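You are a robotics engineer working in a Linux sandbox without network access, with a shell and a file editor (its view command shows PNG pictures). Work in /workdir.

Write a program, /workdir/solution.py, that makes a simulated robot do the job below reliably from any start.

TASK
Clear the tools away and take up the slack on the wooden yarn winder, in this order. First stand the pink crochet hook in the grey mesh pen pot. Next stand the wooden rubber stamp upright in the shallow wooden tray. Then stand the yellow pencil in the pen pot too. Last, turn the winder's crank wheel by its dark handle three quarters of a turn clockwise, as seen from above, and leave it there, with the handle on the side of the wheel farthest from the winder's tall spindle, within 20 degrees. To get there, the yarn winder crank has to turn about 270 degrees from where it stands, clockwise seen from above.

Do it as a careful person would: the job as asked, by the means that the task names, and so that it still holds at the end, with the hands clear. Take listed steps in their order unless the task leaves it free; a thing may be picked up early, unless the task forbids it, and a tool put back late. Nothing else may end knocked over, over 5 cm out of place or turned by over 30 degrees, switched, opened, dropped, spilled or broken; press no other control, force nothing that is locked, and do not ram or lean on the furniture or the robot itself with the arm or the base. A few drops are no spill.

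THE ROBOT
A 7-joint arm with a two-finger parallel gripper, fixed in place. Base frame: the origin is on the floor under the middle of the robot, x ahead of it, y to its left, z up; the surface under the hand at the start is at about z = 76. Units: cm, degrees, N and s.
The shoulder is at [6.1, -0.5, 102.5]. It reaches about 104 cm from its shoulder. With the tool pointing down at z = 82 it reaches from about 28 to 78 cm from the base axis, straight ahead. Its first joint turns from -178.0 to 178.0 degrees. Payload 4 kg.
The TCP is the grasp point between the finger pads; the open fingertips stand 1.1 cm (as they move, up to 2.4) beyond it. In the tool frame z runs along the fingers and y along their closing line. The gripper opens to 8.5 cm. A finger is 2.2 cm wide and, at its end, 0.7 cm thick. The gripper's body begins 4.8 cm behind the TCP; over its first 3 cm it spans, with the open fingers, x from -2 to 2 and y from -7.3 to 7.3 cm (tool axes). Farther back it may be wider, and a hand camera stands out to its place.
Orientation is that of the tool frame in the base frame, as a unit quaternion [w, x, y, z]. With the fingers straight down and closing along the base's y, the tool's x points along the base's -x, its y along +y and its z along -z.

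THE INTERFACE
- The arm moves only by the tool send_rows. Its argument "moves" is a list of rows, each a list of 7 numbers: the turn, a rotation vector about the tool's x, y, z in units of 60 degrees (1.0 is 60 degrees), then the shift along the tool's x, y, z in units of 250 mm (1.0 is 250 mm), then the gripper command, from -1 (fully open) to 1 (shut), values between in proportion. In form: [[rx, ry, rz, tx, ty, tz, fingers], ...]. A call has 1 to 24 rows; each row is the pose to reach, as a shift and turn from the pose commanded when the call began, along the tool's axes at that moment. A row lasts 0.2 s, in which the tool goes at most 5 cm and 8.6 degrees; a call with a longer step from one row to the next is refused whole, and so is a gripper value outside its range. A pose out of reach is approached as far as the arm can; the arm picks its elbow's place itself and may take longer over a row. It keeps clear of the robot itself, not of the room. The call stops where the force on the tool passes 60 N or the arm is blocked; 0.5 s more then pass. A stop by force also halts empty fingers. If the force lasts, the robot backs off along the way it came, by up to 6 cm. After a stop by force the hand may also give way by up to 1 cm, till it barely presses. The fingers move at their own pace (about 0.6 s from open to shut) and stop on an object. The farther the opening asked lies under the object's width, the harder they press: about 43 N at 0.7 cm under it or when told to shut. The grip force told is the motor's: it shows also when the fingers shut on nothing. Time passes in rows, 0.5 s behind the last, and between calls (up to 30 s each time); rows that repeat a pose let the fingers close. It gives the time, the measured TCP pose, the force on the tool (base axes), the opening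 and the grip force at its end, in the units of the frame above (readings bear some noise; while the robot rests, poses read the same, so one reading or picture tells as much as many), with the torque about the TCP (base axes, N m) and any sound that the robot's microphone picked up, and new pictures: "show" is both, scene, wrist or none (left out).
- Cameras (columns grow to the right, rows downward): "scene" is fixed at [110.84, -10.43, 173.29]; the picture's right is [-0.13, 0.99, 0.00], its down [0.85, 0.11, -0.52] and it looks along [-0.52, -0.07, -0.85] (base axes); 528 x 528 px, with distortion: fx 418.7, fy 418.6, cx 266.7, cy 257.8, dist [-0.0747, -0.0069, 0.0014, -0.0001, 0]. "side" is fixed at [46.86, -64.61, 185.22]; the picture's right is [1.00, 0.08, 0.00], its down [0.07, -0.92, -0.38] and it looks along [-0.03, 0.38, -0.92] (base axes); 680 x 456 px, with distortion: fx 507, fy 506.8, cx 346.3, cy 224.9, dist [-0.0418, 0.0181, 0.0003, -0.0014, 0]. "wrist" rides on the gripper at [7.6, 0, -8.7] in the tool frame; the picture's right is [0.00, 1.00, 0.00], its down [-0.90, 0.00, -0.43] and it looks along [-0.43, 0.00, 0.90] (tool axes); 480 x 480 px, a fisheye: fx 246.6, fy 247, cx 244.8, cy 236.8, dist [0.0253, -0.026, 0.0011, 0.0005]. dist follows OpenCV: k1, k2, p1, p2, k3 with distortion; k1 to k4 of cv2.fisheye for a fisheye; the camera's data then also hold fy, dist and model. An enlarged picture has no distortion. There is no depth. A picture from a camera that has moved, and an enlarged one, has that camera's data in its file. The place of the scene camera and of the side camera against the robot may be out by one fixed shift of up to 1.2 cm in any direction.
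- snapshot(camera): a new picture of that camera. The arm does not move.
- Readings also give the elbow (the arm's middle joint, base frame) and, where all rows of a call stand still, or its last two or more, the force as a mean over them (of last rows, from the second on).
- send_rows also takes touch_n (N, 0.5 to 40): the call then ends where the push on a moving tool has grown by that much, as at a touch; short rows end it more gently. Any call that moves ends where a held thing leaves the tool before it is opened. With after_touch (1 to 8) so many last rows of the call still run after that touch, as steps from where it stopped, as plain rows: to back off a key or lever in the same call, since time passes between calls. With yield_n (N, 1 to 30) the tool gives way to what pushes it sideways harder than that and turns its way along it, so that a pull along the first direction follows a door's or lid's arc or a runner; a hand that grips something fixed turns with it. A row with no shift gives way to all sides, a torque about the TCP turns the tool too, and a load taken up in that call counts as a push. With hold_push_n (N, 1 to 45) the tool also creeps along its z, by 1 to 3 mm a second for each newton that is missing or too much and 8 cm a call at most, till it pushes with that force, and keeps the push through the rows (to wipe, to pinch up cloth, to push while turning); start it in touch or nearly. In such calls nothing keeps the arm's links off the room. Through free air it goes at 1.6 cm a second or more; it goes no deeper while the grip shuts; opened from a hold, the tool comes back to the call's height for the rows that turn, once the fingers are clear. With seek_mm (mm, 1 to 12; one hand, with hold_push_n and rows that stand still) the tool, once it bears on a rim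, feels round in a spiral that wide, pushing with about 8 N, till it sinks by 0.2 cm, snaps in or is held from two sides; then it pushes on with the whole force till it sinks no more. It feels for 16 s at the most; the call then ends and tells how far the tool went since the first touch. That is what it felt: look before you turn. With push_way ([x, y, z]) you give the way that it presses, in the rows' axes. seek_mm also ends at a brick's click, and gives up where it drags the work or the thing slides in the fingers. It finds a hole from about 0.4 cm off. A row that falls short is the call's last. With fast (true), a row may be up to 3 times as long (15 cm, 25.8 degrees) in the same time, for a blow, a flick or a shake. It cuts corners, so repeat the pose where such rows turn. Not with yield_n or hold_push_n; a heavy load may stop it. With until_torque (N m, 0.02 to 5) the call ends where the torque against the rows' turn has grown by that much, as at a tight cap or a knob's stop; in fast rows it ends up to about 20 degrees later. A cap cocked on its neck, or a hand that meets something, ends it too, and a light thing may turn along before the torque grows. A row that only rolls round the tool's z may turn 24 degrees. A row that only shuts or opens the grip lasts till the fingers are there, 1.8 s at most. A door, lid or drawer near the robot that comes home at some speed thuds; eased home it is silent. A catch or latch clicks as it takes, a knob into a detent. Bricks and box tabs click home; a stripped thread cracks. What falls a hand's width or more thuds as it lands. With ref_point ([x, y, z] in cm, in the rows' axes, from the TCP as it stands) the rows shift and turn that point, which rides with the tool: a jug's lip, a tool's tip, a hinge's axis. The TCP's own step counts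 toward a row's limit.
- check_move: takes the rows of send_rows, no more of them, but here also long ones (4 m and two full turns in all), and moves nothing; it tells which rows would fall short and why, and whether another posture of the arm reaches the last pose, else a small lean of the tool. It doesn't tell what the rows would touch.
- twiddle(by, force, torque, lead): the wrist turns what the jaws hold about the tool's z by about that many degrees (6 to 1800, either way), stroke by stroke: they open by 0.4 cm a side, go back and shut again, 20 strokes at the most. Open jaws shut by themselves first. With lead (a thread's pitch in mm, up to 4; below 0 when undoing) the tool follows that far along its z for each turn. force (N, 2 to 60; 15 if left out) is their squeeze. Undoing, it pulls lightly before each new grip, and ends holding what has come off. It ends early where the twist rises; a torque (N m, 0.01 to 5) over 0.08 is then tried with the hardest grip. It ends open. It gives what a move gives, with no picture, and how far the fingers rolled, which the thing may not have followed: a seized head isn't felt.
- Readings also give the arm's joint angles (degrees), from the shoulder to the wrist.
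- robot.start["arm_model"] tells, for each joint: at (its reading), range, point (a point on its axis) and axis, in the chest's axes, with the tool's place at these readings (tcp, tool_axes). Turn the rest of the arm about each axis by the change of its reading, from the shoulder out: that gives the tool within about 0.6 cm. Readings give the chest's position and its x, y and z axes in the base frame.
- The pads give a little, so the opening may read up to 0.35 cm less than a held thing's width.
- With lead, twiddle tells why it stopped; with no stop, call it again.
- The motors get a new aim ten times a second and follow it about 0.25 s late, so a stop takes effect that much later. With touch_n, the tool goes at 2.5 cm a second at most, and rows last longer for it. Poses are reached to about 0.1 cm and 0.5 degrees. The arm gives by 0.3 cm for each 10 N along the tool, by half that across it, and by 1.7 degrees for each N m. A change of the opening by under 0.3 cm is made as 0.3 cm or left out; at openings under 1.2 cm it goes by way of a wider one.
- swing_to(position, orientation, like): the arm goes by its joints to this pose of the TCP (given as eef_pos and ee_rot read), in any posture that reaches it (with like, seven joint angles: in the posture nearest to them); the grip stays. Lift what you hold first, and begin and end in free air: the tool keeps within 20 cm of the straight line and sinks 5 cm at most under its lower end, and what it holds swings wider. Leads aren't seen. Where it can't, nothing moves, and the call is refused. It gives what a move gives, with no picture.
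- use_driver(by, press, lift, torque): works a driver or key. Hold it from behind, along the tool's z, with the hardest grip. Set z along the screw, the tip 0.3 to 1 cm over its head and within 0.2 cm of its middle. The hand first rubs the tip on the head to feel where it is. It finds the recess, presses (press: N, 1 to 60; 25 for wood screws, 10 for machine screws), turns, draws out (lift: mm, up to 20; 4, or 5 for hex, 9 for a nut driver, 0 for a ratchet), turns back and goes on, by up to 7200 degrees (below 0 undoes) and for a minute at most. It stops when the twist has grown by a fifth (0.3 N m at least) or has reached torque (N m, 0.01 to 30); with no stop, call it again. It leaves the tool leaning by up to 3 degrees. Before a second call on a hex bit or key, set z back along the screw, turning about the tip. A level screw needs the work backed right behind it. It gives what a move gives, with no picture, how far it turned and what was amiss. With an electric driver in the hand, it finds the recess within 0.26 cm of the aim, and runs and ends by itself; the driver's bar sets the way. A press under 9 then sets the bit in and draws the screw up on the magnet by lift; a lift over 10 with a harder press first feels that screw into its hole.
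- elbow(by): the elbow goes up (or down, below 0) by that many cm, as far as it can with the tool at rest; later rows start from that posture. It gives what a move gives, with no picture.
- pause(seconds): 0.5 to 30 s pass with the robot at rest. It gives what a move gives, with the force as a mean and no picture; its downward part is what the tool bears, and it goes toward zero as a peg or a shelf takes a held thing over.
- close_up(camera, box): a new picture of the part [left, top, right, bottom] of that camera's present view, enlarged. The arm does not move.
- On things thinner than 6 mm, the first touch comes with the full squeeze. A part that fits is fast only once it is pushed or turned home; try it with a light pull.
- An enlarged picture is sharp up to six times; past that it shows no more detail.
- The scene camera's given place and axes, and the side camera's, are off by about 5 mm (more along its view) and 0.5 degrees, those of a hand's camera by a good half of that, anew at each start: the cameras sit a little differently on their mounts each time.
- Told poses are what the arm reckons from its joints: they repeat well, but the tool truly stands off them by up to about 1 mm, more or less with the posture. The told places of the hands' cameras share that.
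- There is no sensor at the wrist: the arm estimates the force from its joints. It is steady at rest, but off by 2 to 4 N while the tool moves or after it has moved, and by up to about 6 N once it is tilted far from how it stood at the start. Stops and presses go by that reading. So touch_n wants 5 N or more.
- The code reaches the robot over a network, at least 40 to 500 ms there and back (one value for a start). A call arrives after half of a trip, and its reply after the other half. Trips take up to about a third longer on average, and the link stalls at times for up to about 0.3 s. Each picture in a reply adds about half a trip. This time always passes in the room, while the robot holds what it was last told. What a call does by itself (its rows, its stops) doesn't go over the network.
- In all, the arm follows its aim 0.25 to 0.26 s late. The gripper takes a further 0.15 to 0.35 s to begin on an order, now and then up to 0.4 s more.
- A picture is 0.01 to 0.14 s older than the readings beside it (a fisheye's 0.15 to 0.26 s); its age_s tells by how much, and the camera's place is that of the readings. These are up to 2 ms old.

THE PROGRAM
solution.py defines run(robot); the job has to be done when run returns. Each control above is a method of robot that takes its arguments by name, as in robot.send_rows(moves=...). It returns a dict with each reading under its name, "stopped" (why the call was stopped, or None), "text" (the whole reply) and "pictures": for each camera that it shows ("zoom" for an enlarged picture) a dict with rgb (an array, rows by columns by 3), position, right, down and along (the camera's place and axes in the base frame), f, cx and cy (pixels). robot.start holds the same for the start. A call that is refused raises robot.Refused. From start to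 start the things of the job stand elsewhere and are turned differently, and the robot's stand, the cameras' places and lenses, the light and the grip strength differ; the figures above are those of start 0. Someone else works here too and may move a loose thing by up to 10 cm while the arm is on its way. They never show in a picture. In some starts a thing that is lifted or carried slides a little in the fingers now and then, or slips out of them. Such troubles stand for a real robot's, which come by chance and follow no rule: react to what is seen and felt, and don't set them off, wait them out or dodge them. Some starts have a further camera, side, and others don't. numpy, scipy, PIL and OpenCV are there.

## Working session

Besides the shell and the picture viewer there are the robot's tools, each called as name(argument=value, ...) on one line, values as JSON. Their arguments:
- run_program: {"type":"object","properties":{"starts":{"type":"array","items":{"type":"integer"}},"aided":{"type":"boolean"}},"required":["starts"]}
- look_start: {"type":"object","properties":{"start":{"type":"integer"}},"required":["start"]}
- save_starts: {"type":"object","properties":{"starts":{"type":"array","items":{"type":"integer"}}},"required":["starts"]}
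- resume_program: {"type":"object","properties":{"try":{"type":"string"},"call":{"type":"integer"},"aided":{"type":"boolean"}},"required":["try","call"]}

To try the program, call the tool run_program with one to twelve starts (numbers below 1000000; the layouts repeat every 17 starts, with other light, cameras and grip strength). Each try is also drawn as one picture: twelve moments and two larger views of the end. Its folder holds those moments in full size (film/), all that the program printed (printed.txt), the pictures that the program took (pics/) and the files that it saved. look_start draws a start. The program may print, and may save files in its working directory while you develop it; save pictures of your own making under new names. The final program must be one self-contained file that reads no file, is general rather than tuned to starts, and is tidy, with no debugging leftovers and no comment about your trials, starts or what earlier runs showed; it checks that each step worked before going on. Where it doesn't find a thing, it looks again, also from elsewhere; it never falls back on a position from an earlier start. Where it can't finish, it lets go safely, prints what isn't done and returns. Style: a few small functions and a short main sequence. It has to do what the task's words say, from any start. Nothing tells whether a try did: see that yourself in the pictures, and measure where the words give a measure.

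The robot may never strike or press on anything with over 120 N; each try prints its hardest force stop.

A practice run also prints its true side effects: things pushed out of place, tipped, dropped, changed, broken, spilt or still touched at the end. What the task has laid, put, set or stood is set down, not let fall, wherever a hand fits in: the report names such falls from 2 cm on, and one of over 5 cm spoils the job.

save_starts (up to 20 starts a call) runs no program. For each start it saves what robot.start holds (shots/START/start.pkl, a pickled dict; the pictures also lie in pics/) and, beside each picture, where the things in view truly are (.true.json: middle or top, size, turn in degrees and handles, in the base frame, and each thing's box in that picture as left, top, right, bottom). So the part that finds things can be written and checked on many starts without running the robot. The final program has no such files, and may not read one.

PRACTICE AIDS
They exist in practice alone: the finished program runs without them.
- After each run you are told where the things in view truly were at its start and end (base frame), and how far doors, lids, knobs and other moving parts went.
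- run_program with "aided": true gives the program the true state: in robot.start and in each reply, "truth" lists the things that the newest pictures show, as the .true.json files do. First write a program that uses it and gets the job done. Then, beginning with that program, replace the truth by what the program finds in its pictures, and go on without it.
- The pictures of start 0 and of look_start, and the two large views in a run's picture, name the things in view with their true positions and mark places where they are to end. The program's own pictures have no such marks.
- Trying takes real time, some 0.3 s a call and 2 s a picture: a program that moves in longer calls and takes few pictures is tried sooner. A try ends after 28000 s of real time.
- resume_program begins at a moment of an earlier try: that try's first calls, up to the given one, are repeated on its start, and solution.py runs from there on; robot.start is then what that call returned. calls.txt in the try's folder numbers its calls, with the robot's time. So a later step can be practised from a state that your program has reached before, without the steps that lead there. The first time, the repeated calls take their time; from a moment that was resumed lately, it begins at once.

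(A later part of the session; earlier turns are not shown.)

```bash
cd /workdir; cat dev/see.py
```

```text
# ---------------------------------------------------------------- the things

def rod(first, last, radius):
    """Points on a round stick along x."""
    return apply(turn("Y", 90), lathe([(radius, first), (radius, last)]))


def turned(pose, step, period=360):
    """The pose at each `step` of a turn about the vertical."""
    return [turn("Z", yaw) @ pose for yaw in range(0, period, step)]


class Thing:
    """A thing's look: convex parts in its `colour`, convex `other` parts, and the ways it may rest on the table."""

    def __init__(self, name, colour, parts, other, rests, cell=0.15, least=0.35, walls=None):
        self.name, self.colour, self.rests, self.cell, self.least = name, colour, rests, cell, least
        self.points = np.vstack(walls or parts + other)
        self.parts, self.other = [[part[ConvexHull(part).vertices] for part in group] for group in (parts, other)]
        self.radius = np.linalg.norm(self.points, axis=1).max()


BALL = 2.35
HOOK = Thing("crochet hook", "pink", [rod(-7.5, 7.5, 0.3)], [], turned(shift(z=0.3), 4, 180), least=0.3)
PENCIL = Thing("pencil", "yellow", [rod(-6.8, 6.8, 0.4)], [rod(-8.6, 8.6, 0.4)], turned(shift(z=0.4), 4, 180),
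               least=0.3)
STAMP = Thing("rubber stamp", "wood",
              [lathe([(1.4 * np.sin(angle), BALL - 1.45 * np.cos(angle)) for angle in np.linspace(0.4, np.pi, 7)]),
               lathe([(0.7, -1.7), (0.7, 1.2)]), box((-3, 3), (-1.4, 1.4), (-3.4, -1.7))],
              [box((-2.9, 2.9), (-1.3, 1.3), (-3.8, -3.4))],
              turned(shift(z=3.8), 15, 180) + turned(shift(z=1.4) @ turn("X", 90), 15)
              + turned(shift(z=2.25) @ turn("Y", 111), 15))
POT = Thing("pen pot", "grey",
            [lathe([(0, 0), (4, 0), (4, 0.8)])]
            + [apply(pose, box((3.85, 4.12), (-0.7, 0.7), (8.9, 9.8))) for pose in turned(np.eye(4), 20)],
            [lathe([(4, 0), (4.12, 9.8)])], [np.eye(4)], walls=[lathe([(4, 0), (4.1, 9.8), (3.7, 9.8)])])
TRAY = Thing("tray", "wood", [box((-13, 13), (-8.5, 8.5), (0, 3))], [], turned(np.eye(4), 6, 180), cell=0.3,
             walls=[wall * [side, side, 1] for side in (1, -1)
                    for wall in (box((12.2, 13), (-8.5, 8.5), (0, 3)), box((-13, 13), (7.7, 8.5), (0, 3)))])
WINDER = Thing("yarn winder", "wood",
               [box((-6.7, 23.3), (-4, 4), (0, 1.6)), lathe([(4.6, 2.2), (4.6, 3.4), (0, 3.4)]),
                lathe([(4.2, 3.3), (4.2, 3.8), (0, 3.8)], x=12), lathe([(1.9, 3.8), (1.5, 12.5), (0, 12.5)], x=12)],
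               [lathe([(0.2, 1.6), (0.2, 7.4), (0.8, 8.2), (0, 9)], x=22)], turned(np.eye(4), 6), cell=0.25)
HANDLE = Thing("crank handle", "dark", [lathe([(0.6, 3.4), (0.97, 8.2), (0.6, 9), (0, 9.2)])], [], [], cell=0.12)
GIFT = Thing("gift box", "red", [box((-6.7, 6.7), (-6.7, 6.7), (0, 8.2))], [], turned(np.eye(4), 10, 90), cell=0.3)


# ---------------------------------------------------------------- seeing

def project(picture, points):
    axes = np.array([picture["right"], picture["down"], picture["along"]])
    x, y, z = np.moveaxis((points - picture["position"]) @ axes.T, -1, 0)
    across = np.hypot(x, y) + 1e-9
    angle = np.minimum(np.arctan2(across, z), 1.3)
    k = picture["dist"]
    if picture["model"] == "fisheye":
        radius = angle * np.polyval([k[3], k[2], k[1], k[0], 1], angle ** 2)
    else:
        radius = np.tan(angle) * np.polyval([k[4], k[1], k[0], 1], np.minimum(np.tan(angle) ** 2, 1))
    return np.float32([picture["cx"] + picture["f"] * radius * x / across,
                       picture["cy"] + picture["fy"] * radius * y / across])


def draw(outlines, shape):
    mask = np.zeros(shape, np.uint8)
    for outline in outlines:
        cv2.fillConvexPoly(mask, cv2.convexHull(np.ascontiguousarray(outline * 16, np.int32)), 255, cv2.LINE_AA, 4)
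    return np.float32(mask) / 255


def disc(radius):
    return cv2.getStructuringElement(cv2.MORPH_ELLIPSE, (2 * round(radius) + 1,) * 2)


def tones(picture, xs, ys):
    """Lightness, warmth (red over blue) and rosiness (lack of green) on a grid on the table, as logarithms."""
    x, y = np.meshgrid(xs, ys)
    rgb = cv2.remap(picture["rgb"], *project(picture, np.dstack([x, y, 0 * x + TABLE])), cv2.INTER_LINEAR)
    red, green, blue = np.moveaxis(np.log(rgb.astype(np.float32) + 4), -1, 0)
    return np.dstack([(red + green + blue) / 3, red - blue, (red + blue) / 2 - green])


def colours(picture, xs, ys):
    """How much each spot of a grid on the table shows each colour, judged against the table's own brown."""
    around = np.arange(-50, 50, 1.0)
    sample = tones(picture, xs.mean() + around, ys.mean() + around).reshape(-1, 3)
    brown = sample[(sample[:, 0] > 4) & (np.abs(sample[:, 1] - 0.4) < 0.3) & (np.abs(sample[:, 2]) < 0.08)]
    if len(brown) < 100:
        brown = sample
    table = np.median(brown[brown[:, 1] >= np.percentile(brown[:, 1], 40)], axis=0)
    light, warm, rosy = np.moveaxis(tones(picture, xs, ys) - table, -1, 0)
    lit = ramp(light, -0.9, -0.6)
    return {"pink": ramp(rosy, 0.04, 0.22) * ramp(warm, 0.45, 0.25) * lit,
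            "red": ramp(rosy, 0.15, 0.3) * ramp(warm, 0.25, 0.45),
            "yellow": ramp(rosy, -0.07, -0.2) * ramp(warm, -0.3, -0.15) * lit,
            "wood": ramp(warm + 0.35 * light - rosy, 0.06, 0.2) * ramp(np.abs(rosy), 0.2, 0.14) * lit,
            "grey": ramp(warm, -0.12, -0.3) * ramp(np.abs(rosy - 0.02), 0.1, 0.06) * ramp(light, 0.75, 0.55) * lit,
            "dark": ramp(light - 3 * rosy, -0.05, -0.45) * ramp(warm, -0.25, -0.1),
            "clutter": ramp(np.abs(warm) + 2 * np.abs(rosy) + 0.25 * np.abs(light), 0.14, 0.26),
            "hidden": ramp(light, -0.5, -0.7) * ramp(warm, -0.1, -0.2)}


def edges(image):
    """The direction of an image's edges as two layers, with the angle doubled; of length near 1 at distinct edges."""
    dy, dx = np.gradient(np.atleast_3d(cv2.GaussianBlur(image, (0, 0), 0.8)), axis=(0, 1))
    strength = (dx ** 2 + dy ** 2).sum(axis=2) + 0.015 ** 2
    return [(dx ** 2 - dy ** 2).sum(axis=2) / strength, (2 * dx * dy).sum(axis=2) / strength]


def edge_score(layers, whole, ball):
    """How well the edge layers follow both the ball's outline and the rest of the whole outline."""
    template, near = edges(0.04 * (whole + ball)), cv2.dilate(ball, disc(3))
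    weights = [part / (np.hypot(*template) * part).sum() for part in (near, 1 - near)]
    first, second = [sum(cv2.matchTemplate(layer, line * weight, cv2.TM_CCORR) for layer, line in zip(layers, template))
                     for weight in weights]
    return 1.5 * np.sqrt(first.clip(0) * second.clip(0))


def climb(score, guess, step):
    """The highest score near the guess, and the values that have it."""
    simplex = guess + step * np.eye(len(guess) + 1, len(guess), -1)
    best = minimize(lambda values: -score(*values), guess, method="Nelder-Mead",
                    options={"initial_simplex": simplex, "xatol": 0.03, "fatol": 0.001})
    return -best.fun, best.x


class View:
    """A picture laid flat on the table around a spot, for matching one thing's outline against it.

    The match goes by colour. In close pictures of the stamp it goes by edges too, as the tray is of the same wood.
    """

    def __init__(self, picture, thing, centre, reach, covers=()):
        self.thing, self.eye = thing, np.asarray(picture["position"])
        close = self.eye[2] < TABLE + 60
        self.cell, self.corner = thing.cell * (1 if close else 2), np.asarray(centre[:2]) - reach
        xs, ys = self.corner[:, None] + np.arange(0, 2 * reach, self.cell)
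        found = colours(picture, xs, ys)
        seen = 1 - found["hidden"]
        for cover, pose in covers:
            outline = draw([self.flatten(pose, part) for part in cover.parts], seen.shape)
            seen = seen * (1 - cv2.dilate(outline, disc(0.3 / self.cell)))
        layers = [found[thing.colour], 1]
        if close and thing is STAMP:
            layers += [layer - cv2.GaussianBlur(layer, (0, 0), 5) for layer in edges(tones(picture, xs, ys))]
        self.layers = [np.float32(layer * seen) for layer in layers]

    def flatten(self, pose, points):
        """The cells of the view in which the points appear."""
        points = apply(pose, points)
        spread = (self.eye[2] - TABLE) / np.maximum(self.eye[2] - points[:, 2:], 3)
        return (self.eye[:2] + (points[:, :2] - self.eye[:2]) * spread - self.corner) / self.cell

    def match(self, pose, slack=0):
        """The best score within `slack` cells of the pose, and the pose moved there."""
        outlines = [self.flatten(pose, part) for part in self.thing.parts + self.thing.other]
        low = np.floor(np.vstack(outlines).min(axis=0)).astype(int) - 5
        size = np.ceil(np.vstack(outlines).max(axis=0)).astype(int) + 5 - low
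        if size.max() > 2 * len(self.layers[0]):
            return 0.0, pose
        outlines, count = [outline - low for outline in outlines], len(self.thing.parts)
        inside = draw(outlines[:count], size[::-1])
        whole = np.maximum(inside, draw(outlines[count:], size[::-1]))
        ring = cv2.dilate(whole, disc(4)) - whole
        colour, seen, *lines = [cv2.warpAffine(layer, np.c_[np.eye(2), slack - low], (size + 2 * slack).tolist(),
                                               flags=cv2.INTER_NEAREST) for layer in self.layers]
        (on, on_seen), (off, off_seen) = [[cv2.matchTemplate(layer, mask / mask.sum(), cv2.TM_CCORR)
                                           for layer in (colour, seen)] for mask in (inside, ring)]
        score = on / (0.2 + 0.8 * on_seen) - (off + 0.4 * (1 - off_seen) ** 2) / (0.2 + 0.8 * off_seen)
        if lines:
            score = (score.clip(0) * (1 - off) + edge_score(lines, whole, draw(outlines[:1], size[::-1])) * (1 + off)) / 2
        row, column = np.unravel_index(score.argmax(), score.shape)
        return float(score.max()), shift((column - slack) * self.cell, (row - slack) * self.cell) @ pose

    def refine(self, pose):
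        """The best score near the pose, and the pose that has it."""
        def moved(x, y, yaw):
            return shift(x, y) @ about(pose, turn("Z", 5 * yaw))

        for slack in (8, 4):
            pose = self.match(pose, slack)[1]
        score, change = climb(lambda *change: self.match(moved(*change))[0], np.zeros(3), 0.4)
        return score, moved(*change)


def search(picture, thing, centre, reach, covers=()):
    """The best score for the thing within `reach` of `centre`, and the pose that has it."""
    view = View(picture, thing, centre, reach + 2 * thing.radius, covers)
    tiles = int(np.ceil(reach / max((view.eye[2] - TABLE) / 10, thing.radius / 2)))
    offsets = (np.arange(tiles) * 2 + 1 - tiles) * reach / tiles
    window = int(2 * (reach / tiles + thing.radius) / view.cell)
    amount = cv2.boxFilter(np.float32(view.layers[0] > 0.5), -1, (window, window), normalize=False) * view.cell ** 2
    found = []
    for x, y in itertools.product(centre[0] + offsets, centre[1] + offsets):
        column, row = np.int32(([x, y] - view.corner) / view.cell)
        if amount[row, column] > thing.radius / 5:
            found += [view.match(shift(x, y, TABLE) @ rest, int(reach / tiles / view.cell) + 2) for rest in thing.rests]
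    found.sort(key=lambda match: -match[0])
    return max((view.refine(pose) for _, pose in found[:6]), key=lambda match: match[0], default=(0, None))


def find_handle(picture, winder):
    """How clearly the picture shows the crank's handle, and at what angle from the spindle's side, anticlockwise."""
    view = View(picture, HANDLE, winder[:2, 3], 25)
    circle = [winder @ pose for pose in turned(shift(CRANK), 6)]
    score, pose = view.refine(max(circle, key=lambda pose: view.match(pose, 2)[0]))
    spot = (np.linalg.inv(winder) @ pose)[:2, 3]
    return score * (abs(np.hypot(*spot) - CRANK) < 1), azimuth(spot)


def find(picture, thing, centre, reach, covers=()):
    """The pose at which the picture shows the thing, or None. The handle tells the winder's two ends apart."""
    score, pose = search(picture, thing, centre, reach, covers)
    if score < thing.least:
        return None
    if thing is WINDER:
        ways = [(score, pose), View(picture, thing, pose[:2, 3], 45).refine(pose @ shift(16.6) @ turn("Z", 180))]
        pose = max(ways, key=lambda way: way[0] + find_handle(picture, way[1])[0])[1]
    return pose


def find_standing(pictures, stick, pot):
    """The best score that all the pictures give to the stick leaning in the pot, and its pose."""
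    views = [View(picture, stick, pot[:2, 3], 35) for picture in pictures]

    def leaning(x, y, towards):
        way = np.array([3.3 * np.cos(towards / 3.3) - x, 3.3 * np.sin(towards / 3.3) - y, 9.2])
        return (shift(*pot[:3, 3]) @ shift(x, y, 0.6) @ turn("ZY", azimuth(way), azimuth((np.hypot(*way[:2]), -way[2])))
                @ shift(stick.radius))

    def score(*lean):
        return min(view.match(leaning(*lean), 3)[0] for view in views) - max(np.hypot(*lean[:2]) - 3.4, 0)

    feet = [foot for foot in itertools.product(np.linspace(-3.2, 3.2, 5), repeat=2) if np.hypot(*foot) < 3.6]
    leans = [(*foot, towards) for foot in feet for towards in np.arange(0, 20.7, 0.8)]
    best, lean = climb(score, max(leans, key=lambda lean: score(*lean)), 0.6)
    return best, leaning(*lean)


def droop(angle):
    """A turn of what the fingertips hold, in the tool frame."""
    return shift(z=2) @ turn("Y", -angle) @ shift(z=-2)


def find_droop(picture, stick, hand, held):
    """The droop from the pose `held` that puts the stick's far end where its colour ends in the picture."""
    view = View(picture, stick, (hand @ held)[:2, 3], 40)
    end = apply(held, (stick.parts[0][:, 0].max() * np.sign(held[0, 0]), 0, 0))
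    across, angles = end + np.outer(np.linspace(-0.6, 0.6, 13), (0, 1, 0)), np.arange(-25, 50, 0.5)
    cells = np.array([view.flatten(hand @ droop(angle), across) for angle in angles])
    shown = map_coordinates(view.layers[0], cells.T[::-1], order=1).max(axis=0)
    return angles[np.cumsum(0.4 - shown).argmax()]


def find_tumbled(pictures, thing, pose):
    """The best score and pose for a thing that may lean or lie on something, from two pictures taken side by side."""
    views = [View(picture, thing, pose[:2, 3], 20) for picture in pictures]

    def matches(*rotation):
        tried = shift(*pose[:2, 3])
        tried[:3, :3] = Rotation.from_rotvec(np.divide(rotation, 10)).as_matrix()
        tried[2, 3] = TABLE - apply(tried, thing.points)[:, 2].min()
        return [view.match(tried, 18) for view in views]

    def score(*rotation):
        return np.mean([match[0] for match in matches(*rotation)])

    tilts = [turn("XY", x, y) for x in range(0, 91, 30) for y in range(-120, 121, 30)]
    rotations = Rotation.from_matrix([tried[:3, :3] for tilt in tilts for tried in turned(tilt, 15)]).as_rotvec() * 10
    guesses = sorted(rotations, key=lambda rotation: -score(*rotation))[:4]
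    best, rotation = max((climb(score, guess, 1.5) for guess in guesses), key=lambda found: found[0])
    found = [tried for _, tried in matches(*rotation)]
    rays = [tried[:3, 3] - view.eye for tried, view in zip(found, views)]
    depth = np.linalg.lstsq(np.c_[rays[0], -rays[1]], views[1].eye - views[0].eye, rcond=None)[0][0]
    return best, shift(*(min(depth, 1) - 1) * rays[0]) @ found[0]
```

```bash
cd /workdir; cat dev/job.py
```

```text
# ---------------------------------------------------------------- grasps and goals

Option = collections.namedtuple("Option", "cost pose opening width", defaults=[None])
Load = collections.namedtuple("Load", "thing held opening home joints picture")


def stick_grasps(stick, pose):
    """Leaning grasps near either end, with the fingers' lowest corner on the table."""
    ends = [pose @ turn("Z", flip) @ shift(2.6 - stick.radius) for flip in (0, 180)]
    return [Option(cost, hand_pose((*end[:2, 3], TABLE), azimuth(end[:3, 0]), lean, at=(-1.1, 0, 2.4)), 3.0, 0.75)
            for end in ends for lean, cost in ((25, 0), (15, 0.3), (35, 0.2))]


def pot_goals(stick, pot):
    """The stick slanting in the pot, with its foot on the floor."""
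    floor = shift(*pot[:3, 3]) @ shift(z=0.5)
    return [(cost + 0.1 * abs(aside), floor @ turn("Z", yaw) @ shift(slant / 12, aside) @ turn("Y", 90 - slant)
             @ shift(-stick.radius) @ turn("Z", flip))
            for yaw, flip, aside in itertools.product(range(0, 360, 10), (0, 180), (0, 1.2, -1.2))
            for slant, cost in ((20, 0), (10, 0.3))]


def pinches(cost, hand, width, room, rest):
    """A deep and a shallow grasp of what lies at the origin of `hand`, if neither the table nor `rest` is in the way."""
    side = width / 2 + room + 0.75
    tips = apply(hand, box((-1.1, 1.1), (-side, side), (2.4, 2.4), 20))
    deepest = max((TABLE + 0.15 - tips[:, 2].min()) / -hand[2, 2], 0.9)
    x, y, z = apply(np.linalg.inv(hand), rest).T
    for back, extra in ((deepest, max(deepest - 1.5, 0)), (deepest + 0.7, 1)):
        swept = (np.abs(x) < 1.3) & (np.abs(y) > width / 2 - 0.2) & (np.abs(y) < side + 0.75) & (z + back < 2.7)
        if back < 1.95 and not swept.any():
            yield Option(cost + extra, hand @ shift(z=-back), width + 2 * room, width)


def stamp_grasps(stamp, pose):
    """Grasps of the stamp by its ball and, if it doesn't stand, by its block."""
    points, heights, ball = apply(pose, stamp.points), stamp.points[:, 2], apply(pose, (0, 0, BALL))
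    leans, rolls, room = (range(0, 61, 15), (0,), 1.1) if upright(pose) else (range(-60, 61, 15), (0, 15, -15), 0.8)
    for heading, lean, roll in itertools.product(range(0, 360, 10), leans, rolls):
        hand = hand_pose(ball, heading, lean, roll)
        yield from pinches(abs(lean) / 200 + abs(roll) / 50, hand, 2.8, room, points[heights < 0.8])
    holds = [(0.5, turn("Z", 90), 6.0)]
    for end in (2.2, -2.2, 2.6, -2.6):
        holds += [(abs(end) - 1.7, shift(end), 2.8), (abs(end) - 1.7, shift(end) @ turn("X", 90), 2.1)]
    for (cost, hold, width), angle, flip in itertools.product(holds, range(0, 360, 15), (0, 180)):
        hand = pose @ shift(z=-2.75) @ hold @ turn("YZ", angle, flip)
        if not upright(pose) and hand[2, 2] < -0.45:
            yield from pinches(cost, hand, width, 0.85, points[heights > -1.5])


def tray_goals(tray):
    """The stamp upright on the tray's floor."""
    return [(np.hypot(x / 7, y / 2.5) / 4, tray @ shift(x, y, 4.1) @ turn("Z", yaw))
            for x in (0, -3.5, 3.5, -7, 7) for y in (0, -2.5, 2.5) for yaw in range(0, 360, 15)]


def aside_goals(pose, spots):
    """A lying stamp that can't be stood up from where it is, laid on an open spot with its ball toward the robot."""
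    lying = turn("Z", -azimuth(pose[:3, 2])) @ shift(*-pose[:2, 3]) @ pose
    return [(3 + cost + abs(abs(yaw) - 30) / 60, shift(*spot[:2]) @ turn("Z", yaw + azimuth(-spot)) @ lying)
            for cost, spot in spots for yaw in range(-90, 91, 30)]


# ---------------------------------------------------------------- working at the table

class Bench:
    """The arm, what it holds, and where the things were last seen."""

    def __init__(self, robot):
        self.robot, self.arm = robot, Arm(robot)
        self.places, self.missed = {}, []
        self.load = self.picture = self.dropped = None
        self.cameras = [camera for camera in ("scene", "side") if camera in robot.start["pictures"]]

    # looking

    def survey(self):
        """Notes where the fixed cameras show the things, then looks closely at the winder, which stands in the way."""
        for camera, thing in itertools.product(self.cameras, (WINDER, TRAY, POT, GIFT, HOOK, PENCIL, STAMP)):
            if thing not in self.places:
                self.note(self.robot.start["pictures"][camera], thing, (20, 0), 90)
        with contextlib.suppress(Trouble):
            self.locate(WINDER)

    def snap(self):
        """Lets the arm come to rest and takes a wrist picture, with the gripper blacked out."""
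        self.arm.now = self.robot.pause(seconds=0.5)
        picture = self.robot.snapshot(camera="wrist")["pictures"]["wrist"]
        parts = [project(picture, apply(self.arm.pose, part)).T for part in gripper_parts(self.arm.now["grip_width"])]
        self.picture = {**picture, "rgb": picture["rgb"] * (draw(parts, picture["rgb"].shape[:2]) == 0)[..., None]}

    def covers(self, picture, thing):
        """The wooden things that could be taken for the stamp."""
        wooden = (WINDER,) if picture is self.picture else (WINDER, TRAY)
        return [(cover, self.places[cover]) for cover in wooden if cover in self.places and thing is STAMP]

    def note(self, picture, thing, centre, reach):
        """Notes where the picture shows the thing; tells whether it does."""
        pose = find(picture, thing, centre, reach, self.covers(picture, thing))
        if pose is not None:
            self.places[thing] = pose
        return pose is not None

    def middle(self, thing):
        return apply(self.places[thing], thing.points).mean(axis=0)

    def track(self, thing):
        """Looks at the thing again from where the hand is; tells by what small shift its place had to be mended."""
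        self.snap()
        pose = self.places[thing]
        view = View(self.picture, thing, pose[:2, 3], 25 + thing.radius, self.covers(self.picture, thing))
        score, seen = view.refine(pose)
        if score < 0.25 or np.linalg.norm((seen - pose)[:3, 3]) > 2.5:
            raise Trouble(f"the {thing.name} is not where it was")
        self.places[thing] = seen
        return shift(*(seen - pose)[:3, 3])

    def look_at(self, spot):
        """Brings the wrist camera over the spot and takes a picture; tells whether it could."""
        options = [Option(abs(lean - 10) / 100 + abs(yaw) / 200,
                          hand_pose((*spot[:2], TABLE), azimuth(spot) + yaw, lean, at=(1.5, 0, 27)), self.arm.opening)
                   for yaw in (0, 30, -30) for lean in (0, 10, 20, 30, 40, 50)]
        for _, option, joints in self.rank(options):
            with contextlib.suppress(Trouble):
                self.travel(option.pose, joints)
            if np.abs(joints - self.arm.now["joint angles"]).max() > 20:
                self.arm.swing(option.pose, joints)
            self.snap()
            return True
        return False

    def look_twice(self, spot):
        """The last picture, and a new one of the spot from farther to the side and nearer the robot."""
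        first = self.picture
        self.look_at(apply(turn("Z", -10), spot) * [0.9, 0.9, 1])
        return [first, self.picture]

    def hints(self, thing):
        """Spots to look for the thing: where it was last, where the fixed cameras show it, then all over the table."""
        if thing in self.places:
            yield self.middle(thing)
        for camera in self.cameras:
            if self.note(self.robot.snapshot(camera=camera)["pictures"][camera], thing, (20, 0), 90):
                yield self.middle(thing)
        centre = np.mean([pose[:3, 3] for pose in self.places.values()] or [self.arm.pose[:3, 3]], axis=0)
        for radius, yaw in itertools.product((50, 78), (0, -20, -40, 20, 40)):
            yield apply(turn("Z", azimuth(centre) + yaw), (radius, 0, TABLE))

    def locate(self, thing):
        """Finds the thing and ends with a close look at it from above."""
        for spot in self.hints(thing):
            for reach in (18, 8):
                if not (self.look_at(spot) and self.note(self.picture, thing, spot, reach)):
                    break
                if np.hypot(*(self.middle(thing) - spot)[:2]) < 6:
                    return
                spot = self.middle(thing)
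        raise Trouble(f"the {thing.name} was not found")

    # planning

    def obstacles(self, but=None):
        return np.vstack([np.zeros((1, 3))] + [apply(pose, thing.points) for thing, pose in self.places.items()
                                               if thing is not but])

    def open_spots(self, thing):
        """The best few spots of bare table between the things, each with a cost."""
        others, spots = cKDTree(self.obstacles(thing)), []
        for (a, b), part in itertools.product(itertools.combinations(self.places, 2), (0.25, 0.5, 0.75)):
            spot = self.middle(a) * part + self.middle(b) * (1 - part)
            xs, ys = spot[:2, None] + np.arange(-7, 7, 0.4)
            pictures = [self.picture] + [self.robot.start["pictures"][camera] for camera in self.cameras]
            clutter = min(colours(picture, xs, ys)["clutter"].mean() for picture in pictures)
            spots.append((4 * clutter + max(13 - others.query(spot)[0], 0) / 3 + abs(np.hypot(*spot[:2]) - 62) / 20, spot))
        return sorted(spots, key=lambda spot: spot[0])[:4]

    def weigh(self, thing, grasps):
        """The grasps, made dearer where they set a fingertip down on clutter or are like one that missed."""
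        xs, ys = self.places[thing][:2, 3:] + np.arange(-12, 12, 0.2)
        clutter = RegularGridInterpolator((xs, ys), colours(self.picture, xs, ys)["clutter"].T)
        for grasp in grasps:
            tip = box((-1.1, 1.1), (grasp.opening / 2, grasp.opening / 2 + 0.75), (2.4, 2.4))
            tips = apply(grasp.pose, np.vstack([tip, tip * [1, -1, 1]]))
            again = sum(np.abs((grasp.pose - pose)[:3] * [4, 4, 4, 1]).max() < 1.5 for pose in self.missed)
            yield grasp._replace(cost=grasp.cost + again + clutter(tips[:, :2]).mean() * (tips[0, 2] < TABLE + 2))

    def rank(self, options, but=None, held=None):
        """The hand poses that are in reach and clear of things from above, cheapest first: (cost, option, joints)."""
        heights = (LIFT, 8, 5, 2.5, 1, 0) if but else (0,)
        paths = np.array([[shift(z=height) @ option.pose for height in heights] for option in options])
        joints, strain = self.arm.ease(paths)
        obstacles = cKDTree(self.obstacles(but))
        queue = sorted((option.cost + strain[index], False, index) for index, option in enumerate(options))
        while queue and queue[0][0] < 10:
            cost, checked, index = heapq.heappop(queue)
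            if checked:
                yield cost, options[index], joints[index]
                continue
            hand = hand_points(options[index].opening)
            if apply(paths[index, -1], hand)[:, 2].min() > TABLE - 0.1:
                cost += crowding(obstacles, hand, paths[index])
                if held is not None:
                    cost += crowding(obstacles, apply(held, but.points), paths[index], 0.3)
                heapq.heappush(queue, (cost, True, index))

    def plan(self, thing, grasps, goals):
        """The best way to take the thing and set it down: (grasp, its joints, hand at the goal, its joints)."""
        best, tried = (np.inf, None), set()
        for cost, grasp, joints in self.rank(list(self.weigh(thing, grasps)), thing):
            held = np.linalg.inv(grasp.pose) @ self.places[thing]
            kind = tuple(np.round(4 * held[:3, 2]))
            if cost > best[0]:
                break
            if kind in tried:
                continue
            tried.add(kind)
            hands = [(extra, goal @ np.linalg.inv(held)) for extra, goal in goals if cost + extra < best[0]]
            ends = [Option(extra + max(hand[2, 2] + 0.5, 0), hand, grasp.opening)
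                    for extra, hand in hands if hand[2, 2] < -0.25]
            for extra, end, end_joints in itertools.islice(self.rank(ends, thing, held), bool(ends)):
                best = min(best, (cost + extra, (grasp, joints, end, end_joints)), key=lambda plan: plan[0])
        if best[1] is None:
            raise Trouble(f"there is no safe way to move the {thing.name}")
        return best[1]

    def routes(self, goal, joints):
        """Low ways to the goal, or to just above it, that are clear of things even if the load turns in the fingers."""
        points, at, margin = hand_points(self.arm.opening), np.zeros(3), 4
        if self.load:
            thing, held = self.load.thing, self.load.held
            angles = np.linspace(-1, 1, 7) * (90 if thing is STAMP and not upright(self.load.home) else 12)
            points = np.vstack([points] + [apply(droop(angle) @ held, thing.points[::3]) for angle in angles])
            at, margin = held[:3, 3], 1.5
        ground, obstacles = np.full((400, 400), TABLE + 1.8), self.obstacles()
        np.maximum.at(ground, tuple(np.int32(obstacles[:, :2].T + 200)), obstacles[:, 2])
        ground = maximum_filter(ground, 5)
        first, last = bearings(self.arm.pose, at, self.arm.now["joint angles"][6]), bearings(goal, at, joints[6])
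        part = np.linspace(0, 1, 31)
        for bulge, (begin, end) in itertools.product((0, 7, -7, 14), ((0.4, 0.8), (0.1, 0.7), (0, 1))):
            tilt = ramp(part, begin, end)
            way = first + np.c_[part, part, part, ramp(part, 0, end), tilt, tilt, tilt] * (last - first)
            way[:, 1] += bulge * np.sin(np.pi * part)
            poses = [from_bearings(at, *step) for step in way]
            spots = np.array([apply(pose, points).T for pose in poses])
            lifts = (ground[np.int32(spots[:, 0] + 200), np.int32(spots[:, 1] + 200)] + margin - spots[:, 2]).max(axis=1)
            lifts = maximum_filter(lifts.clip(0), 3)
            yield ((way[:, 2] + lifts).mean() / 5 + abs(bulge) / 25,
                   [shift(z=lift) @ pose for lift, pose in zip(lifts, poses)])

    # moving

    def check(self, stopped):
        if self.load and self.arm.now["grip_width"] < 0.2:
            self.dropped = self.load.thing
            self.places[self.dropped], self.load = shift(*(self.arm.pose @ self.load.held)[:2, 3], TABLE), None
            raise Trouble(f"the {self.dropped.name} slipped out")
        if stopped:
            raise Trouble(stopped)

    def travel(self, goal, joints):
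        costs, routes = zip(*self.routes(goal, joints))
        self.check(self.arm.move(*routes[np.argmin(costs + self.arm.ease(np.array(routes))[1])]))

    def pick(self, thing, grasp, joints):
        self.arm.grip(grasp.opening)
        self.travel(shift(z=LIFT) @ grasp.pose, joints)
        pose = self.track(thing) @ grasp.pose
        self.check(self.arm.move(shift(z=4) @ pose, pace=2.5))
        if self.arm.move(shift(z=0 if thing is STAMP else -0.8) @ pose, pace=0.5, touch_n=6):
            self.arm.move(shift(z=0.1) @ self.arm.pose)
        if self.arm.pose[2, 3] > pose[2, 3] + 2:
            raise Trouble(f"the fingers met something beside the {thing.name}")
        if abs(self.arm.grip(0) - grasp.width) > 0.4:
            raise Trouble(f"the fingers did not close on the {thing.name}")
        if thing is not STAMP:
            self.track(thing)
        home = self.places.pop(thing)
        self.load = Load(thing, np.linalg.inv(self.arm.pose) @ home, grasp.opening, home, joints, self.picture)

    def sense_droop(self):
        """Notes how far the held stick has turned in the fingers, by the last picture and the one from its pick-up."""
        stick, held, _, home, _, first = self.load
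        hand, last = home @ np.linalg.inv(held), {**first, "rgb": self.picture["rgb"]}
        return droop(find_droop(last, stick, hand, held) - find_droop(first, stick, hand, held)) @ held

    def thread(self, goal):
        """Leads the foot of the held stick in through the pot's mouth, and sees that it is in."""
        hover = shift(z=11.2) @ self.track(POT) @ goal
        held = self.sense_droop()
        self.check(self.arm.move(hover @ np.linalg.inv(held)))
        self.check(self.arm.move(shift(z=-4) @ self.arm.pose, pace=0.5, touch_n=8))
        self.track(POT)
        held = self.sense_droop()
        foot = min(apply(self.arm.pose @ held, self.load.thing.points), key=lambda point: point[2])
        if np.hypot(*(foot - self.places[POT][:3, 3])[:2]) > 3.9:
            raise Trouble(f"the {self.load.thing.name} missed the pen pot")
        self.load = self.load._replace(held=held)

    def lower(self):
        """Lowers the load till it touches; tells how far over the table its foot then is."""
        def height():
            return apply(self.arm.pose @ self.load.held, self.load.thing.points)[:, 2].min() - TABLE

        for _ in range(2):
            if height() > 1.2:
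                self.arm.move(shift(z=-height() - 0.3) @ self.arm.pose, pace=0.5, touch_n=5)
                self.check(None)
        return height()

    def release(self):
        load, self.load, self.dropped = self.load, None, None
        self.places[load.thing] = self.arm.pose @ load.held
        self.arm.grip(load.opening)
        back = shift(z=3) @ self.arm.pose @ shift(z=-3)
        self.check(self.arm.move(back, pace=1) or self.arm.move(shift(z=8) @ back))

    def transfer(self, thing, grasps, goals):
        """Takes the thing and sets it down at the best of the goals."""
        grasp, joints, end, end_joints = self.plan(thing, grasps, goals)
        goal = end.pose @ np.linalg.inv(grasp.pose) @ self.places[thing]
        self.missed.append(grasp.pose)
        self.pick(thing, grasp, joints)
        self.travel(goal @ np.linalg.inv(self.load.held), end_joints)
        if thing is not STAMP:
            self.thread(goal)
        if self.lower() > 2.2:
            raise Trouble(f"the {thing.name} met something on its way down")
        self.release()
        self.missed.pop()

    def let_go(self):
        """Puts back what the hand holds, opens the fingers and lifts them clear."""
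        if self.load:
            with contextlib.suppress(Trouble):
                self.travel(self.load.home @ np.linalg.inv(self.load.held), self.load.joints)
        if self.load:
            self.lower()
            self.release()
        if self.arm.opening < 2:
            self.arm.grip(self.arm.now["grip_width"] + 2.5)
        if self.arm.pose[2, 3] < TABLE + LIFT:
            self.arm.move(shift(z=LIFT) @ self.arm.pose, pace=2)


def crowding(obstacles, points, poses, room=0.9):
    """A cost that rises steeply as the points come nearer than `room` to the obstacles at any of the poses."""
    gap = obstacles.query(np.vstack([apply(pose, points) for pose in poses]), distance_upper_bound=4)[0].min()
    return np.exp((room - gap) / 0.35)


# ---------------------------------------------------------------- the steps
# Each one looks first: it tells that its part of the job is done, or else works at it.

def stands_in_pot(bench, stick):
    """Whether two looks from different sides show the stick standing in the pot."""
    pot = bench.places[POT]
    if find_standing([bench.picture], stick, pot)[0] < stick.least:
        return False
    score, pose = find_standing(bench.look_twice(pot[:3, 3]), stick, pot)
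    if score > stick.least:
        bench.places[stick] = pose
    return score > stick.least


def stand_in_pot(bench, stick):
    bench.locate(POT)
    if stands_in_pot(bench, stick):
        return True
    bench.locate(stick)
    bench.transfer(stick, stick_grasps(stick, bench.places[stick]), pot_goals(stick, bench.places[POT]))
    return False


def stand_in_tray(bench, stamp):
    bench.locate(TRAY)
    bench.locate(stamp)
    tray, pose = bench.places[TRAY], bench.places[stamp]
    goals, (x, y) = tray_goals(tray), (np.linalg.inv(tray) @ pose)[:2, 3]
    if not upright(pose) or bench.dropped is stamp:
        pose = bench.places[stamp] = find_tumbled(bench.look_twice(pose[:3, 3]), stamp, pose)[1]
        goals += aside_goals(pose, bench.open_spots(stamp))
    elif abs(x) < 10 and abs(y) < 5.5:
        return True
    bench.transfer(stamp, stamp_grasps(stamp, pose), goals)
    return False


def crank_stroke(bench, start, sweep):
    """Takes the handle lightly and leads it `sweep` degrees clockwise round the wheel's axis."""
    arm, winder, obstacles = bench.arm, bench.places[WINDER], cKDTree(bench.obstacles())
    arc = [apply(winder @ turn("Z", angle), (CRANK, 0, 7.6)) for angle in np.linspace(start, start - sweep, 16)]
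    choices = []
    for heading, lean in itertools.product(range(-60, 61, 20), (0, 10, 20, 30, 40)):
        way = [hand_pose(spot, azimuth(winder[:2, 3]) + heading, lean, at=(0, 0, 1)) for spot in arc]
        path = [shift(z=8) @ way[0], *way, shift(z=8) @ way[-1]]
        (joints,), (strain,) = arm.ease(np.array([path]))
        choices.append((strain + lean / 100 + crowding(obstacles, hand_points(4.5), path), joints, path))
    cost, joints, path = min(choices, key=lambda choice: choice[0])
    if cost > 8:
        raise Trouble("the crank is out of reach")
    arm.grip(4.5)
    bench.travel(path[0], joints)
    bench.check(arm.move(shift(z=4) @ path[1]) or arm.move(path[1], pace=0.5, touch_n=8))
    arm.grip(1.6)
    aside = shift(y=np.clip(np.dot(arm.now["ft_force"], arm.pose[:3, 1]) / 50, -0.5, 0.5))
    bench.check(arm.move(*[pose @ aside for pose in path[1:-1]], pace=0.4))
    arm.grip(4.5)
    arm.move(shift(z=8) @ arm.pose, pace=2)


def turn_crank(bench, winder):
    bench.locate(winder)
    score, angle = find_handle(bench.picture, bench.places[winder])
    if score < HANDLE.least:
        raise Trouble("the crank's handle was not found")
    left = (angle - 135) % 360 - 45
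    if abs(left) < 9:
        return True
    crank_stroke(bench, angle, left / np.ceil(abs(left) / 80) + np.sign(left) * CRANK_LAG)
    return False


def finish(bench, step, thing):
    """Works at a step till a look shows it done; tells whether that came about."""
    for _ in range(12):
        try:
            bench.let_go()
            if step(bench, thing):
                return True
        except (Trouble, bench.robot.Refused) as trouble:
            print(trouble)
    return False


def run(robot):
    bench = Bench(robot)
    bench.survey()
    steps = [("stand the crochet hook in the pen pot", stand_in_pot, HOOK),
             ("stand the stamp in the tray", stand_in_tray, STAMP),
             ("stand the pencil in the pen pot", stand_in_pot, PENCIL),
             ("turn the crank", turn_crank, WINDER)]
    while steps and finish(bench, *steps[0][1:]):
        steps.pop(0)
    with contextlib.suppress(Trouble, robot.Refused):
        bench.let_go()
    print("Not done: " + "; ".join(step[0] for step in steps) if steps else "Done.")
```

```bash
cd /workdir; cat dev/debug.py; ls runs/017_start1706; head -60 runs/017_start1706/log.txt
```

```text
# ---- development logging
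_run = run
def run(robot):
    import time, json
    log = open('log.txt', 'w')
    state = {'last': {}, 'n': 0, 'bench': None}
    rng = np.random.default_rng(int(robot.start['pictures']['wrist']['rgb'].sum()) + abs(FORCE))
    budget = {n: [int(rng.integers(1, m))] for n, m in (('crochet hook', 28), ('rubber stamp', 24), ('pencil', 28))}
    def say(*a):
        print(*a, file=log, flush=True)
    np.set_printoptions(precision=2, suppress=True, linewidth=200)
    blind = FORCE < 0 and rng.integers(2) == 0
    if FORCE < 0:
        robot.start['pictures'].pop('side', None); say('      note no side, blind', blind)
        if blind: robot.start['pictures']['scene']['rgb'] = robot.start['pictures']['scene']['rgb'] * 0
    class Spy:
        start, Refused = robot.start, robot.Refused
        def __getattr__(self, name):
            def call(**k):
                state['n'] += 1
                b = state['bench']; drop = False
                if FORCE > 0 and name == 'send_rows' and b and b.load:
                    left = budget[b.load.thing.name]
                    if left and left[0] < len(k['moves']):
                        i = left.pop(0); rows = [list(m) for m in k['moves'][:i + 3]]
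                        rows += [rows[-1]] * (i + 3 - len(rows))
                        g = max(-1, 1 - 2 * (b.arm.now['grip_width'] + 2) / FULL_OPENING)
                        rows = [m[:6] + [g if j >= i else m[6]] for j, m in enumerate(rows)][:24]
                        say('      note FORCED DROP of', b.load.thing.name, 'at row', i)
                        robot.send_rows(moves=rows); robot.pause(seconds=1); k = dict(moves=[[0] * 6 + [1]] * 2); drop = True
                    elif left: left[0] -= len(k['moves'])
                try:
                    r = getattr(robot, name)(**k)
                    if blind and k.get('camera') == 'scene': r['pictures']['scene']['rgb'] = r['pictures']['scene']['rgb'] * 0
                    if drop: r['stopped'] = 'forced drop'
                except robot.Refused as e:
                    say(state['n'], name, 'REFUSED', e); raise
                if name in ('send_rows', 'swing_to'):
                    say(state['n'], name[:5], r['t'], r['eef_pos'], 'F', r['ft_force'], 'w', r['grip_width'], r['gripper_force'], 'q', [round(x) for x in r['joint angles']], (r['stopped'] or '')[:160], r.get('sound', '') or '')
                    extra = [l for l in r['text'].split('\n') if l.split(':')[0] not in ('t','eef_pos','ee_rot','ft_force','mean force','torque','grip_width','gripper_force','joint angles','elbow','chest position','chest axes') and not l.startswith(('joints allow','stopped'))]
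                    if extra: say('      TEXT', extra)
                elif name != 'pause':
                    say(state['n'], name, k.get('camera'))
                for t in r.get('truth') or []:
                    key = t['name'] + ('_top' if 'top' in t else '')
                    c = np.array(t.get('centre', t.get('top')))
                    old = state['last'].get(key); b = state['bench']
                    state['last'][key] = t
                    if b and b.load and b.load.thing.name == key:
                        P = shift(*r['eef_pos']) if 'eef_pos' in r else None
                        if P is None: P = b.arm.pose
                        else: P[:3, :3] = Rotation.from_quat(r['ee_rot'], scalar_first=True).as_matrix()
                        say('      inhand', key, P[:3, :3].T @ (c - P[:3, 3]) - b.load.held[:3, 3], t['tilt'], t['foot_top_z'])
                    elif old and key in ('crochet hook', 'pencil', 'rubber stamp', 'pot_top', 'wooden tray_top') and np.abs(np.array(old.get('centre', old.get('top'))) - c).max() > .25:
                        say('      MOVED', key, old.get('centre', old.get('top')), '->', c, t.get('yaw'), t.get('tilt'))
                    elif old and key == 'yarn winder crank' and old['now'] != t['now']:
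                        say('      crank', t['now'])
                if r.get('pictures') and r.get('truth'):
                    json.dump(list(state['last'].values()), open(f"truth_{state['n']:03d}.json", 'w'))
                return r
            return call
    for t in robot.start.get('truth') or []:
        state['last'][t['name'] + ('_top' if 'top' in t else '')] = t
    def spy(owner, name, show):
        old = getattr(owner, name) if owner else globals()[name]
        def new(*a, **k):
            t0 = time.process_time(); r = old(*a, **k); s = show(r, *a, **k)
            if s: say('    ', name, s, f'({time.process_time()-t0:.1f}s)')
            return r
        setattr(owner, name, new) if owner else globals().__setitem__(name, new)
    def err(thing, pose):
        key = {'pen pot': 'pot_top', 'tray': 'wooden tray_top', 'yarn winder': 'yarn winder crank'}.get(thing.name, thing.name)
        t = state['last'].get(key)
        return '[0 0]' if not t else pose[:2, 3] - np.array(t.get('pivot', t.get('centre', t.get('top'))))[:2]
    def show_search(r, picture, thing, *a, **k):
        if r[1] is None: return thing.name + ' none'
        return f"{thing.name} {r[0]:.2f} {r[1][:3,3]} yaw {azimuth(r[1][:3,0]):.0f} up {r[1][2,2]:.1f} err {err(thing, r[1])}"
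    def hp(P): return f"{P[:3,3]} head {wrap(azimuth(P[:3,1])+90-azimuth(P[:3,3])):.0f} lean {np.degrees(np.arcsin(P[2,0])):.0f} roll {np.degrees(np.arcsin(P[2,1])):.0f}"
    def show_track(r, b, thing):
        score, seen = state['refined']
        return f"{thing.name} {score:.2f} moved {np.linalg.norm(r[:3, 3]):.1f} err {err(thing, seen)}"
    if not globals().get('_spied'):
        globals()['_spied'] = True
        spy(None, 'search', show_search)
        spy(View, 'refine', lambda r, *a: state.update(refined=r))
        spy(None, 'find_handle', lambda r, *a: f'{r[0]:.2f} {r[1]:.1f}')
        spy(None, 'find_standing', lambda r, p, s, *a: f'{s.name} {len(p)} {r[0]:.2f} {r[1][:3,3]} err {err(s, r[1])}')
        spy(Bench, 'let_go', lambda r, b, *a: state.update(bench=b))
        spy(None, 'find_droop', lambda r, *a: f'{r}')
        spy(None, 'find_tumbled', lambda r, *a: f'{r[0]:.2f} {r[1][:3,3]} yaw {azimuth(r[1][:3,0]):.0f} z {r[1][:3,2]} err {err(STAMP, r[1])}')
        spy(Bench, 'track', show_track)
        spy(Bench, 'plan', lambda r, *a: f'{hp(r[0].pose)} w {r[0].width} cost {r[0].cost:.2f} q {r[1].round()} -> {hp(r[2].pose)} cost {r[2].cost:.2f} q {r[3].round()}')
        spy(Bench, 'release', lambda r, b: 'set_down')
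        spy(Bench, 'lower', lambda r, b: f'{r:.2f}')
    _print = print
    globals()['print'] = lambda *a, **k: (_print(*a, **k), 'file' in k or _print('     note', *a, f"({state['refined'][0]:.2f})" if 'where it was' in str(a) else '', file=log, flush=True))
    try:
        _run(Spy())
    finally:
        del globals()['print']
calls.txt
film
film.png
log.txt
pics
printed.txt
solution.py
truth_003.json
truth_007.json
truth_010.json
truth_014.json
truth_020.json
truth_023.json
truth_029.json
truth_032.json
truth_035.json
truth_038.json
truth_042.json
truth_051.json
truth_054.json
truth_057.json
truth_060.json
truth_064.json
truth_078.json
truth_081.json
truth_084.json
truth_088.json
truth_101.json
truth_104.json
truth_107.json
truth_110.json
truth_114.json
truth_120.json
truth_126.json
truth_129.json
truth_133.json
truth_139.json
truth_142.json
truth_146.json
truth_153.json
truth_156.json
truth_160.json
truth_171.json
truth_182.json
truth_193.json
truth_204.json
truth_215.json
     search yarn winder 0.65 [ 13.38 -71.5   76.  ] yaw -2 up 1.0 err [-1.12  1.  ] (5.5s)
     find_handle 0.86 94.7 (0.2s)
     find_handle 0.18 30.5 (0.1s)
     search tray 0.80 [ 71.78 -44.51  76.  ] yaw 32 up 1.0 err [-0.32  0.19] (3.5s)
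     search pen pot 0.67 [ 38.06 -28.54  76.  ] yaw 1 up 1.0 err [-0.74  0.66] (1.5s)
     search gift box 0.80 [ 36.78 -86.66  76.  ] yaw -8 up 1.0 err [0 0] (0.8s)
     search crochet hook 0.75 [ 16.73 -43.21  76.3 ] yaw 29 up 1.0 err [-0.77  0.59] (1.4s)
     search pencil 0.83 [ 27.59 -39.15  76.4 ] yaw 99 up 1.0 err [-0.71  0.15] (1.6s)
     search rubber stamp 0.58 [ 20.27 -81.81  79.8 ] yaw -9 up 1.0 err [-1.03 -0.01] (0.9s)
1 send_ 19.5 [20.03, -65.98, 102.32] F [-0.8, 0.6, 0.9] w 8.52 0.0 q [-84, 48, -19, 39, 14, 84, 0]  
3 snapshot wrist
     search yarn winder 0.68 [ 14.61 -72.6   76.  ] yaw 0 up 1.0 err [ 0.11 -0.1 ] (2.3s)
     find_handle 0.76 87.7 (0.1s)
     find_handle 0.28 64.8 (0.1s)
4 send_ 26.9 [33.01, -24.8, 102.25] F [-0.4, 0.1, 1.0] w 8.52 0.0 q [-78, 5, -37, 108, 3, 58, 4]  
5 swing 29.4 [33.11, -24.8, 102.3] F [0.0, -0.3, 0.1] w 8.52 0.0 q [-53, 3, -10, 109, 0, 58, 6]  
7 snapshot wrist
     search pen pot 0.88 [ 39.16 -29.1   76.  ] yaw 1 up 1.0 err [0.36 0.1 ] (1.1s)
     find_standing crochet hook 1 0.00 [ 38.92 -25.82  84.05] err [21.42 17.98] (1.1s)
8 send_ 35.1 [14.47, -37.47, 102.31] F [2.0, -0.7, 1.0] w 8.52 0.0 q [-71, 5, 9, 106, -3, 59, 12]  
10 snapshot wrist
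     search crochet hook 0.82 [ 18.   -43.75  76.3 ] yaw 30 up 1.0 err [0.5  0.05] (2.9s)
     plan [ 13.74 -46.21  78.64] head 104 lean 25 roll 0 w 0.75 cost 0.01 q [-107.   40.  -23.   83.   -8.   71.  121.] -> [ 38.97 -29.44  88.98] head 97 lean -45 roll 0 cost 0.00 q [-14.  27.  -0.  97.  44.  77.  55.] (1.1s)
11 send_ 42.0 [14.46, -37.48, 102.32] F [2.0, -0.5, 1.1] w 3.04 0.1 q [-71, 5, 9, 106, -3, 59, 12]  
12 send_ 45.7 [13.75, -46.19, 90.6] F [-0.1, -0.4, 1.1] w 3.04 0.0 q [-101, 40, -12, 83, -14, 72, 127]  
14 snapshot wrist
     track crochet hook 0.85 moved 0.4 err [0.3  0.41] (0.1s)
15 send_ 48.5 [13.47, -45.92, 82.67] F [0.4, 0.0, 1.6] w 3.04 0.2 q [-102, 46, -12, 88, -14, 62, 131]  
16 send_ 51.2 [13.56, -45.88, 78.59] F [-0.7, 0.3, 2.9] w 3.04 0.1 q [-101, 50, -12, 89, -14, 56, 132] stopped in row 10: the force on the tool changed by as much as was asked; the commanded pose now lies on the row's line, as far along as the tool got 
17 send_ 52.0 [13.57, -45.88, 78.72] F [-0.5, 0.1, 2.0] w 3.04 0.0 q [-101, 50, -12, 89, -14, 56, 132]  
18 send_ 53.4 [13.56, -45.88, 78.73] F [-0.5, 0.5, 2.1] w 0.6 24.9 q [-101, 50, -12, 89, -14, 56, 132]  
20 snapshot wrist
     track crochet hook 0.65 moved 0.1 err [0.33 0.53] (0.2s)
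21 send_ 59.1 [39.31, -29.56, 100.54] F [0.5, -0.7, -1.6] w 0.6 25.5 q [-19, 29, -8, 94, 46, 81, 55]  
      inhand crochet hook [-0.57  0.2  -0.17] 72 [88.2, 102.8]
      inhand crochet hook [-0.52  0.24 -0.18] 72 [88.2, 102.9]
23 snapshot wrist
      inhand crochet hook [-0.52  0.24 -0.18] 72 [88.2, 102.9]
     track pen pot 0.83 moved 0.5 err [-0.14  0.1 ] (0.3s)
     find_droop 1.5 (0.0s)
     find_droop 0.5 (0.0s)
24 send_ 61.6 [38.63, -29.49, 100.36] F [1.6, -0.9, -1.4] w 0.6 25.6 q [-20, 27, -8, 97, 46, 79, 55]  
      inhand crochet hook [-0.52  0.16 -0.21] 71 [88.0, 102.6]
      note FORCED DROP of crochet hook at row 1
25 send_ 66.0 [38.67, -29.5, 98.58] F [1.0, -0.6, -0.8] w 0.0 21.9 q [-20, 29, -8, 98, 46, 77, 53] forced drop 
      inhand crochet hook [6.97 0.56 7.59] 54 [76.4, 89.1]
     note the crochet hook slipped out 
26 send_ 67.5 [38.67, -29.5, 98.58] F [1.0, -0.7, -0.8] w 2.48 0.0 q [-20, 29, -8, 98, 46, 77, 53]  
27 send_ 71.4 [33.74, -25.43, 102.33] F [0.5, -1.4, -0.2] w 2.48 0.0 q [-39, 4, 6, 108, -2, 58, 8]  
29 snapshot wrist
     search pen pot 0.77 [ 39.1  -29.11  76.  ] yaw 2 up 1.0 err [0.3  0.09] (1.2s)
     find_standing crochet hook 1 0.79 [ 38.39 -30.22  82.84] err [ 0.09 -0.02] (1.0s)
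30 send_ 76.1 [25.82, -27.43, 102.36] F [0.7, -0.2, -0.4] w 2.48 0.1 q [-44, -1, 11, 113, -2, 58, 10]  
32 snapshot wrist
     find_standing crochet hook 2 0.77 [ 38.24 -29.91  82.75] err [-0.06  0.29] (2.0s)
33 send_ 82.7 [62.7, -38.96, 100.91] F [-1.1, -0.2, 0.1] w 2.48 0.0 q [-33, 40, 4, 58, -4, 62, 6]  
35 snapshot wrist
     search tray 0.65 [ 72.29 -44.67  76.  ] yaw 32 up 1.0 err [0.19 0.03] (2.3s)
36 send_ 90.3 [17.7, -71.43, 100.82] F [0.5, -2.0, 0.9] w 2.48 0.1 q [-77, 46, 13, 47, -13, 68, 11]  
38 snapshot wrist
```

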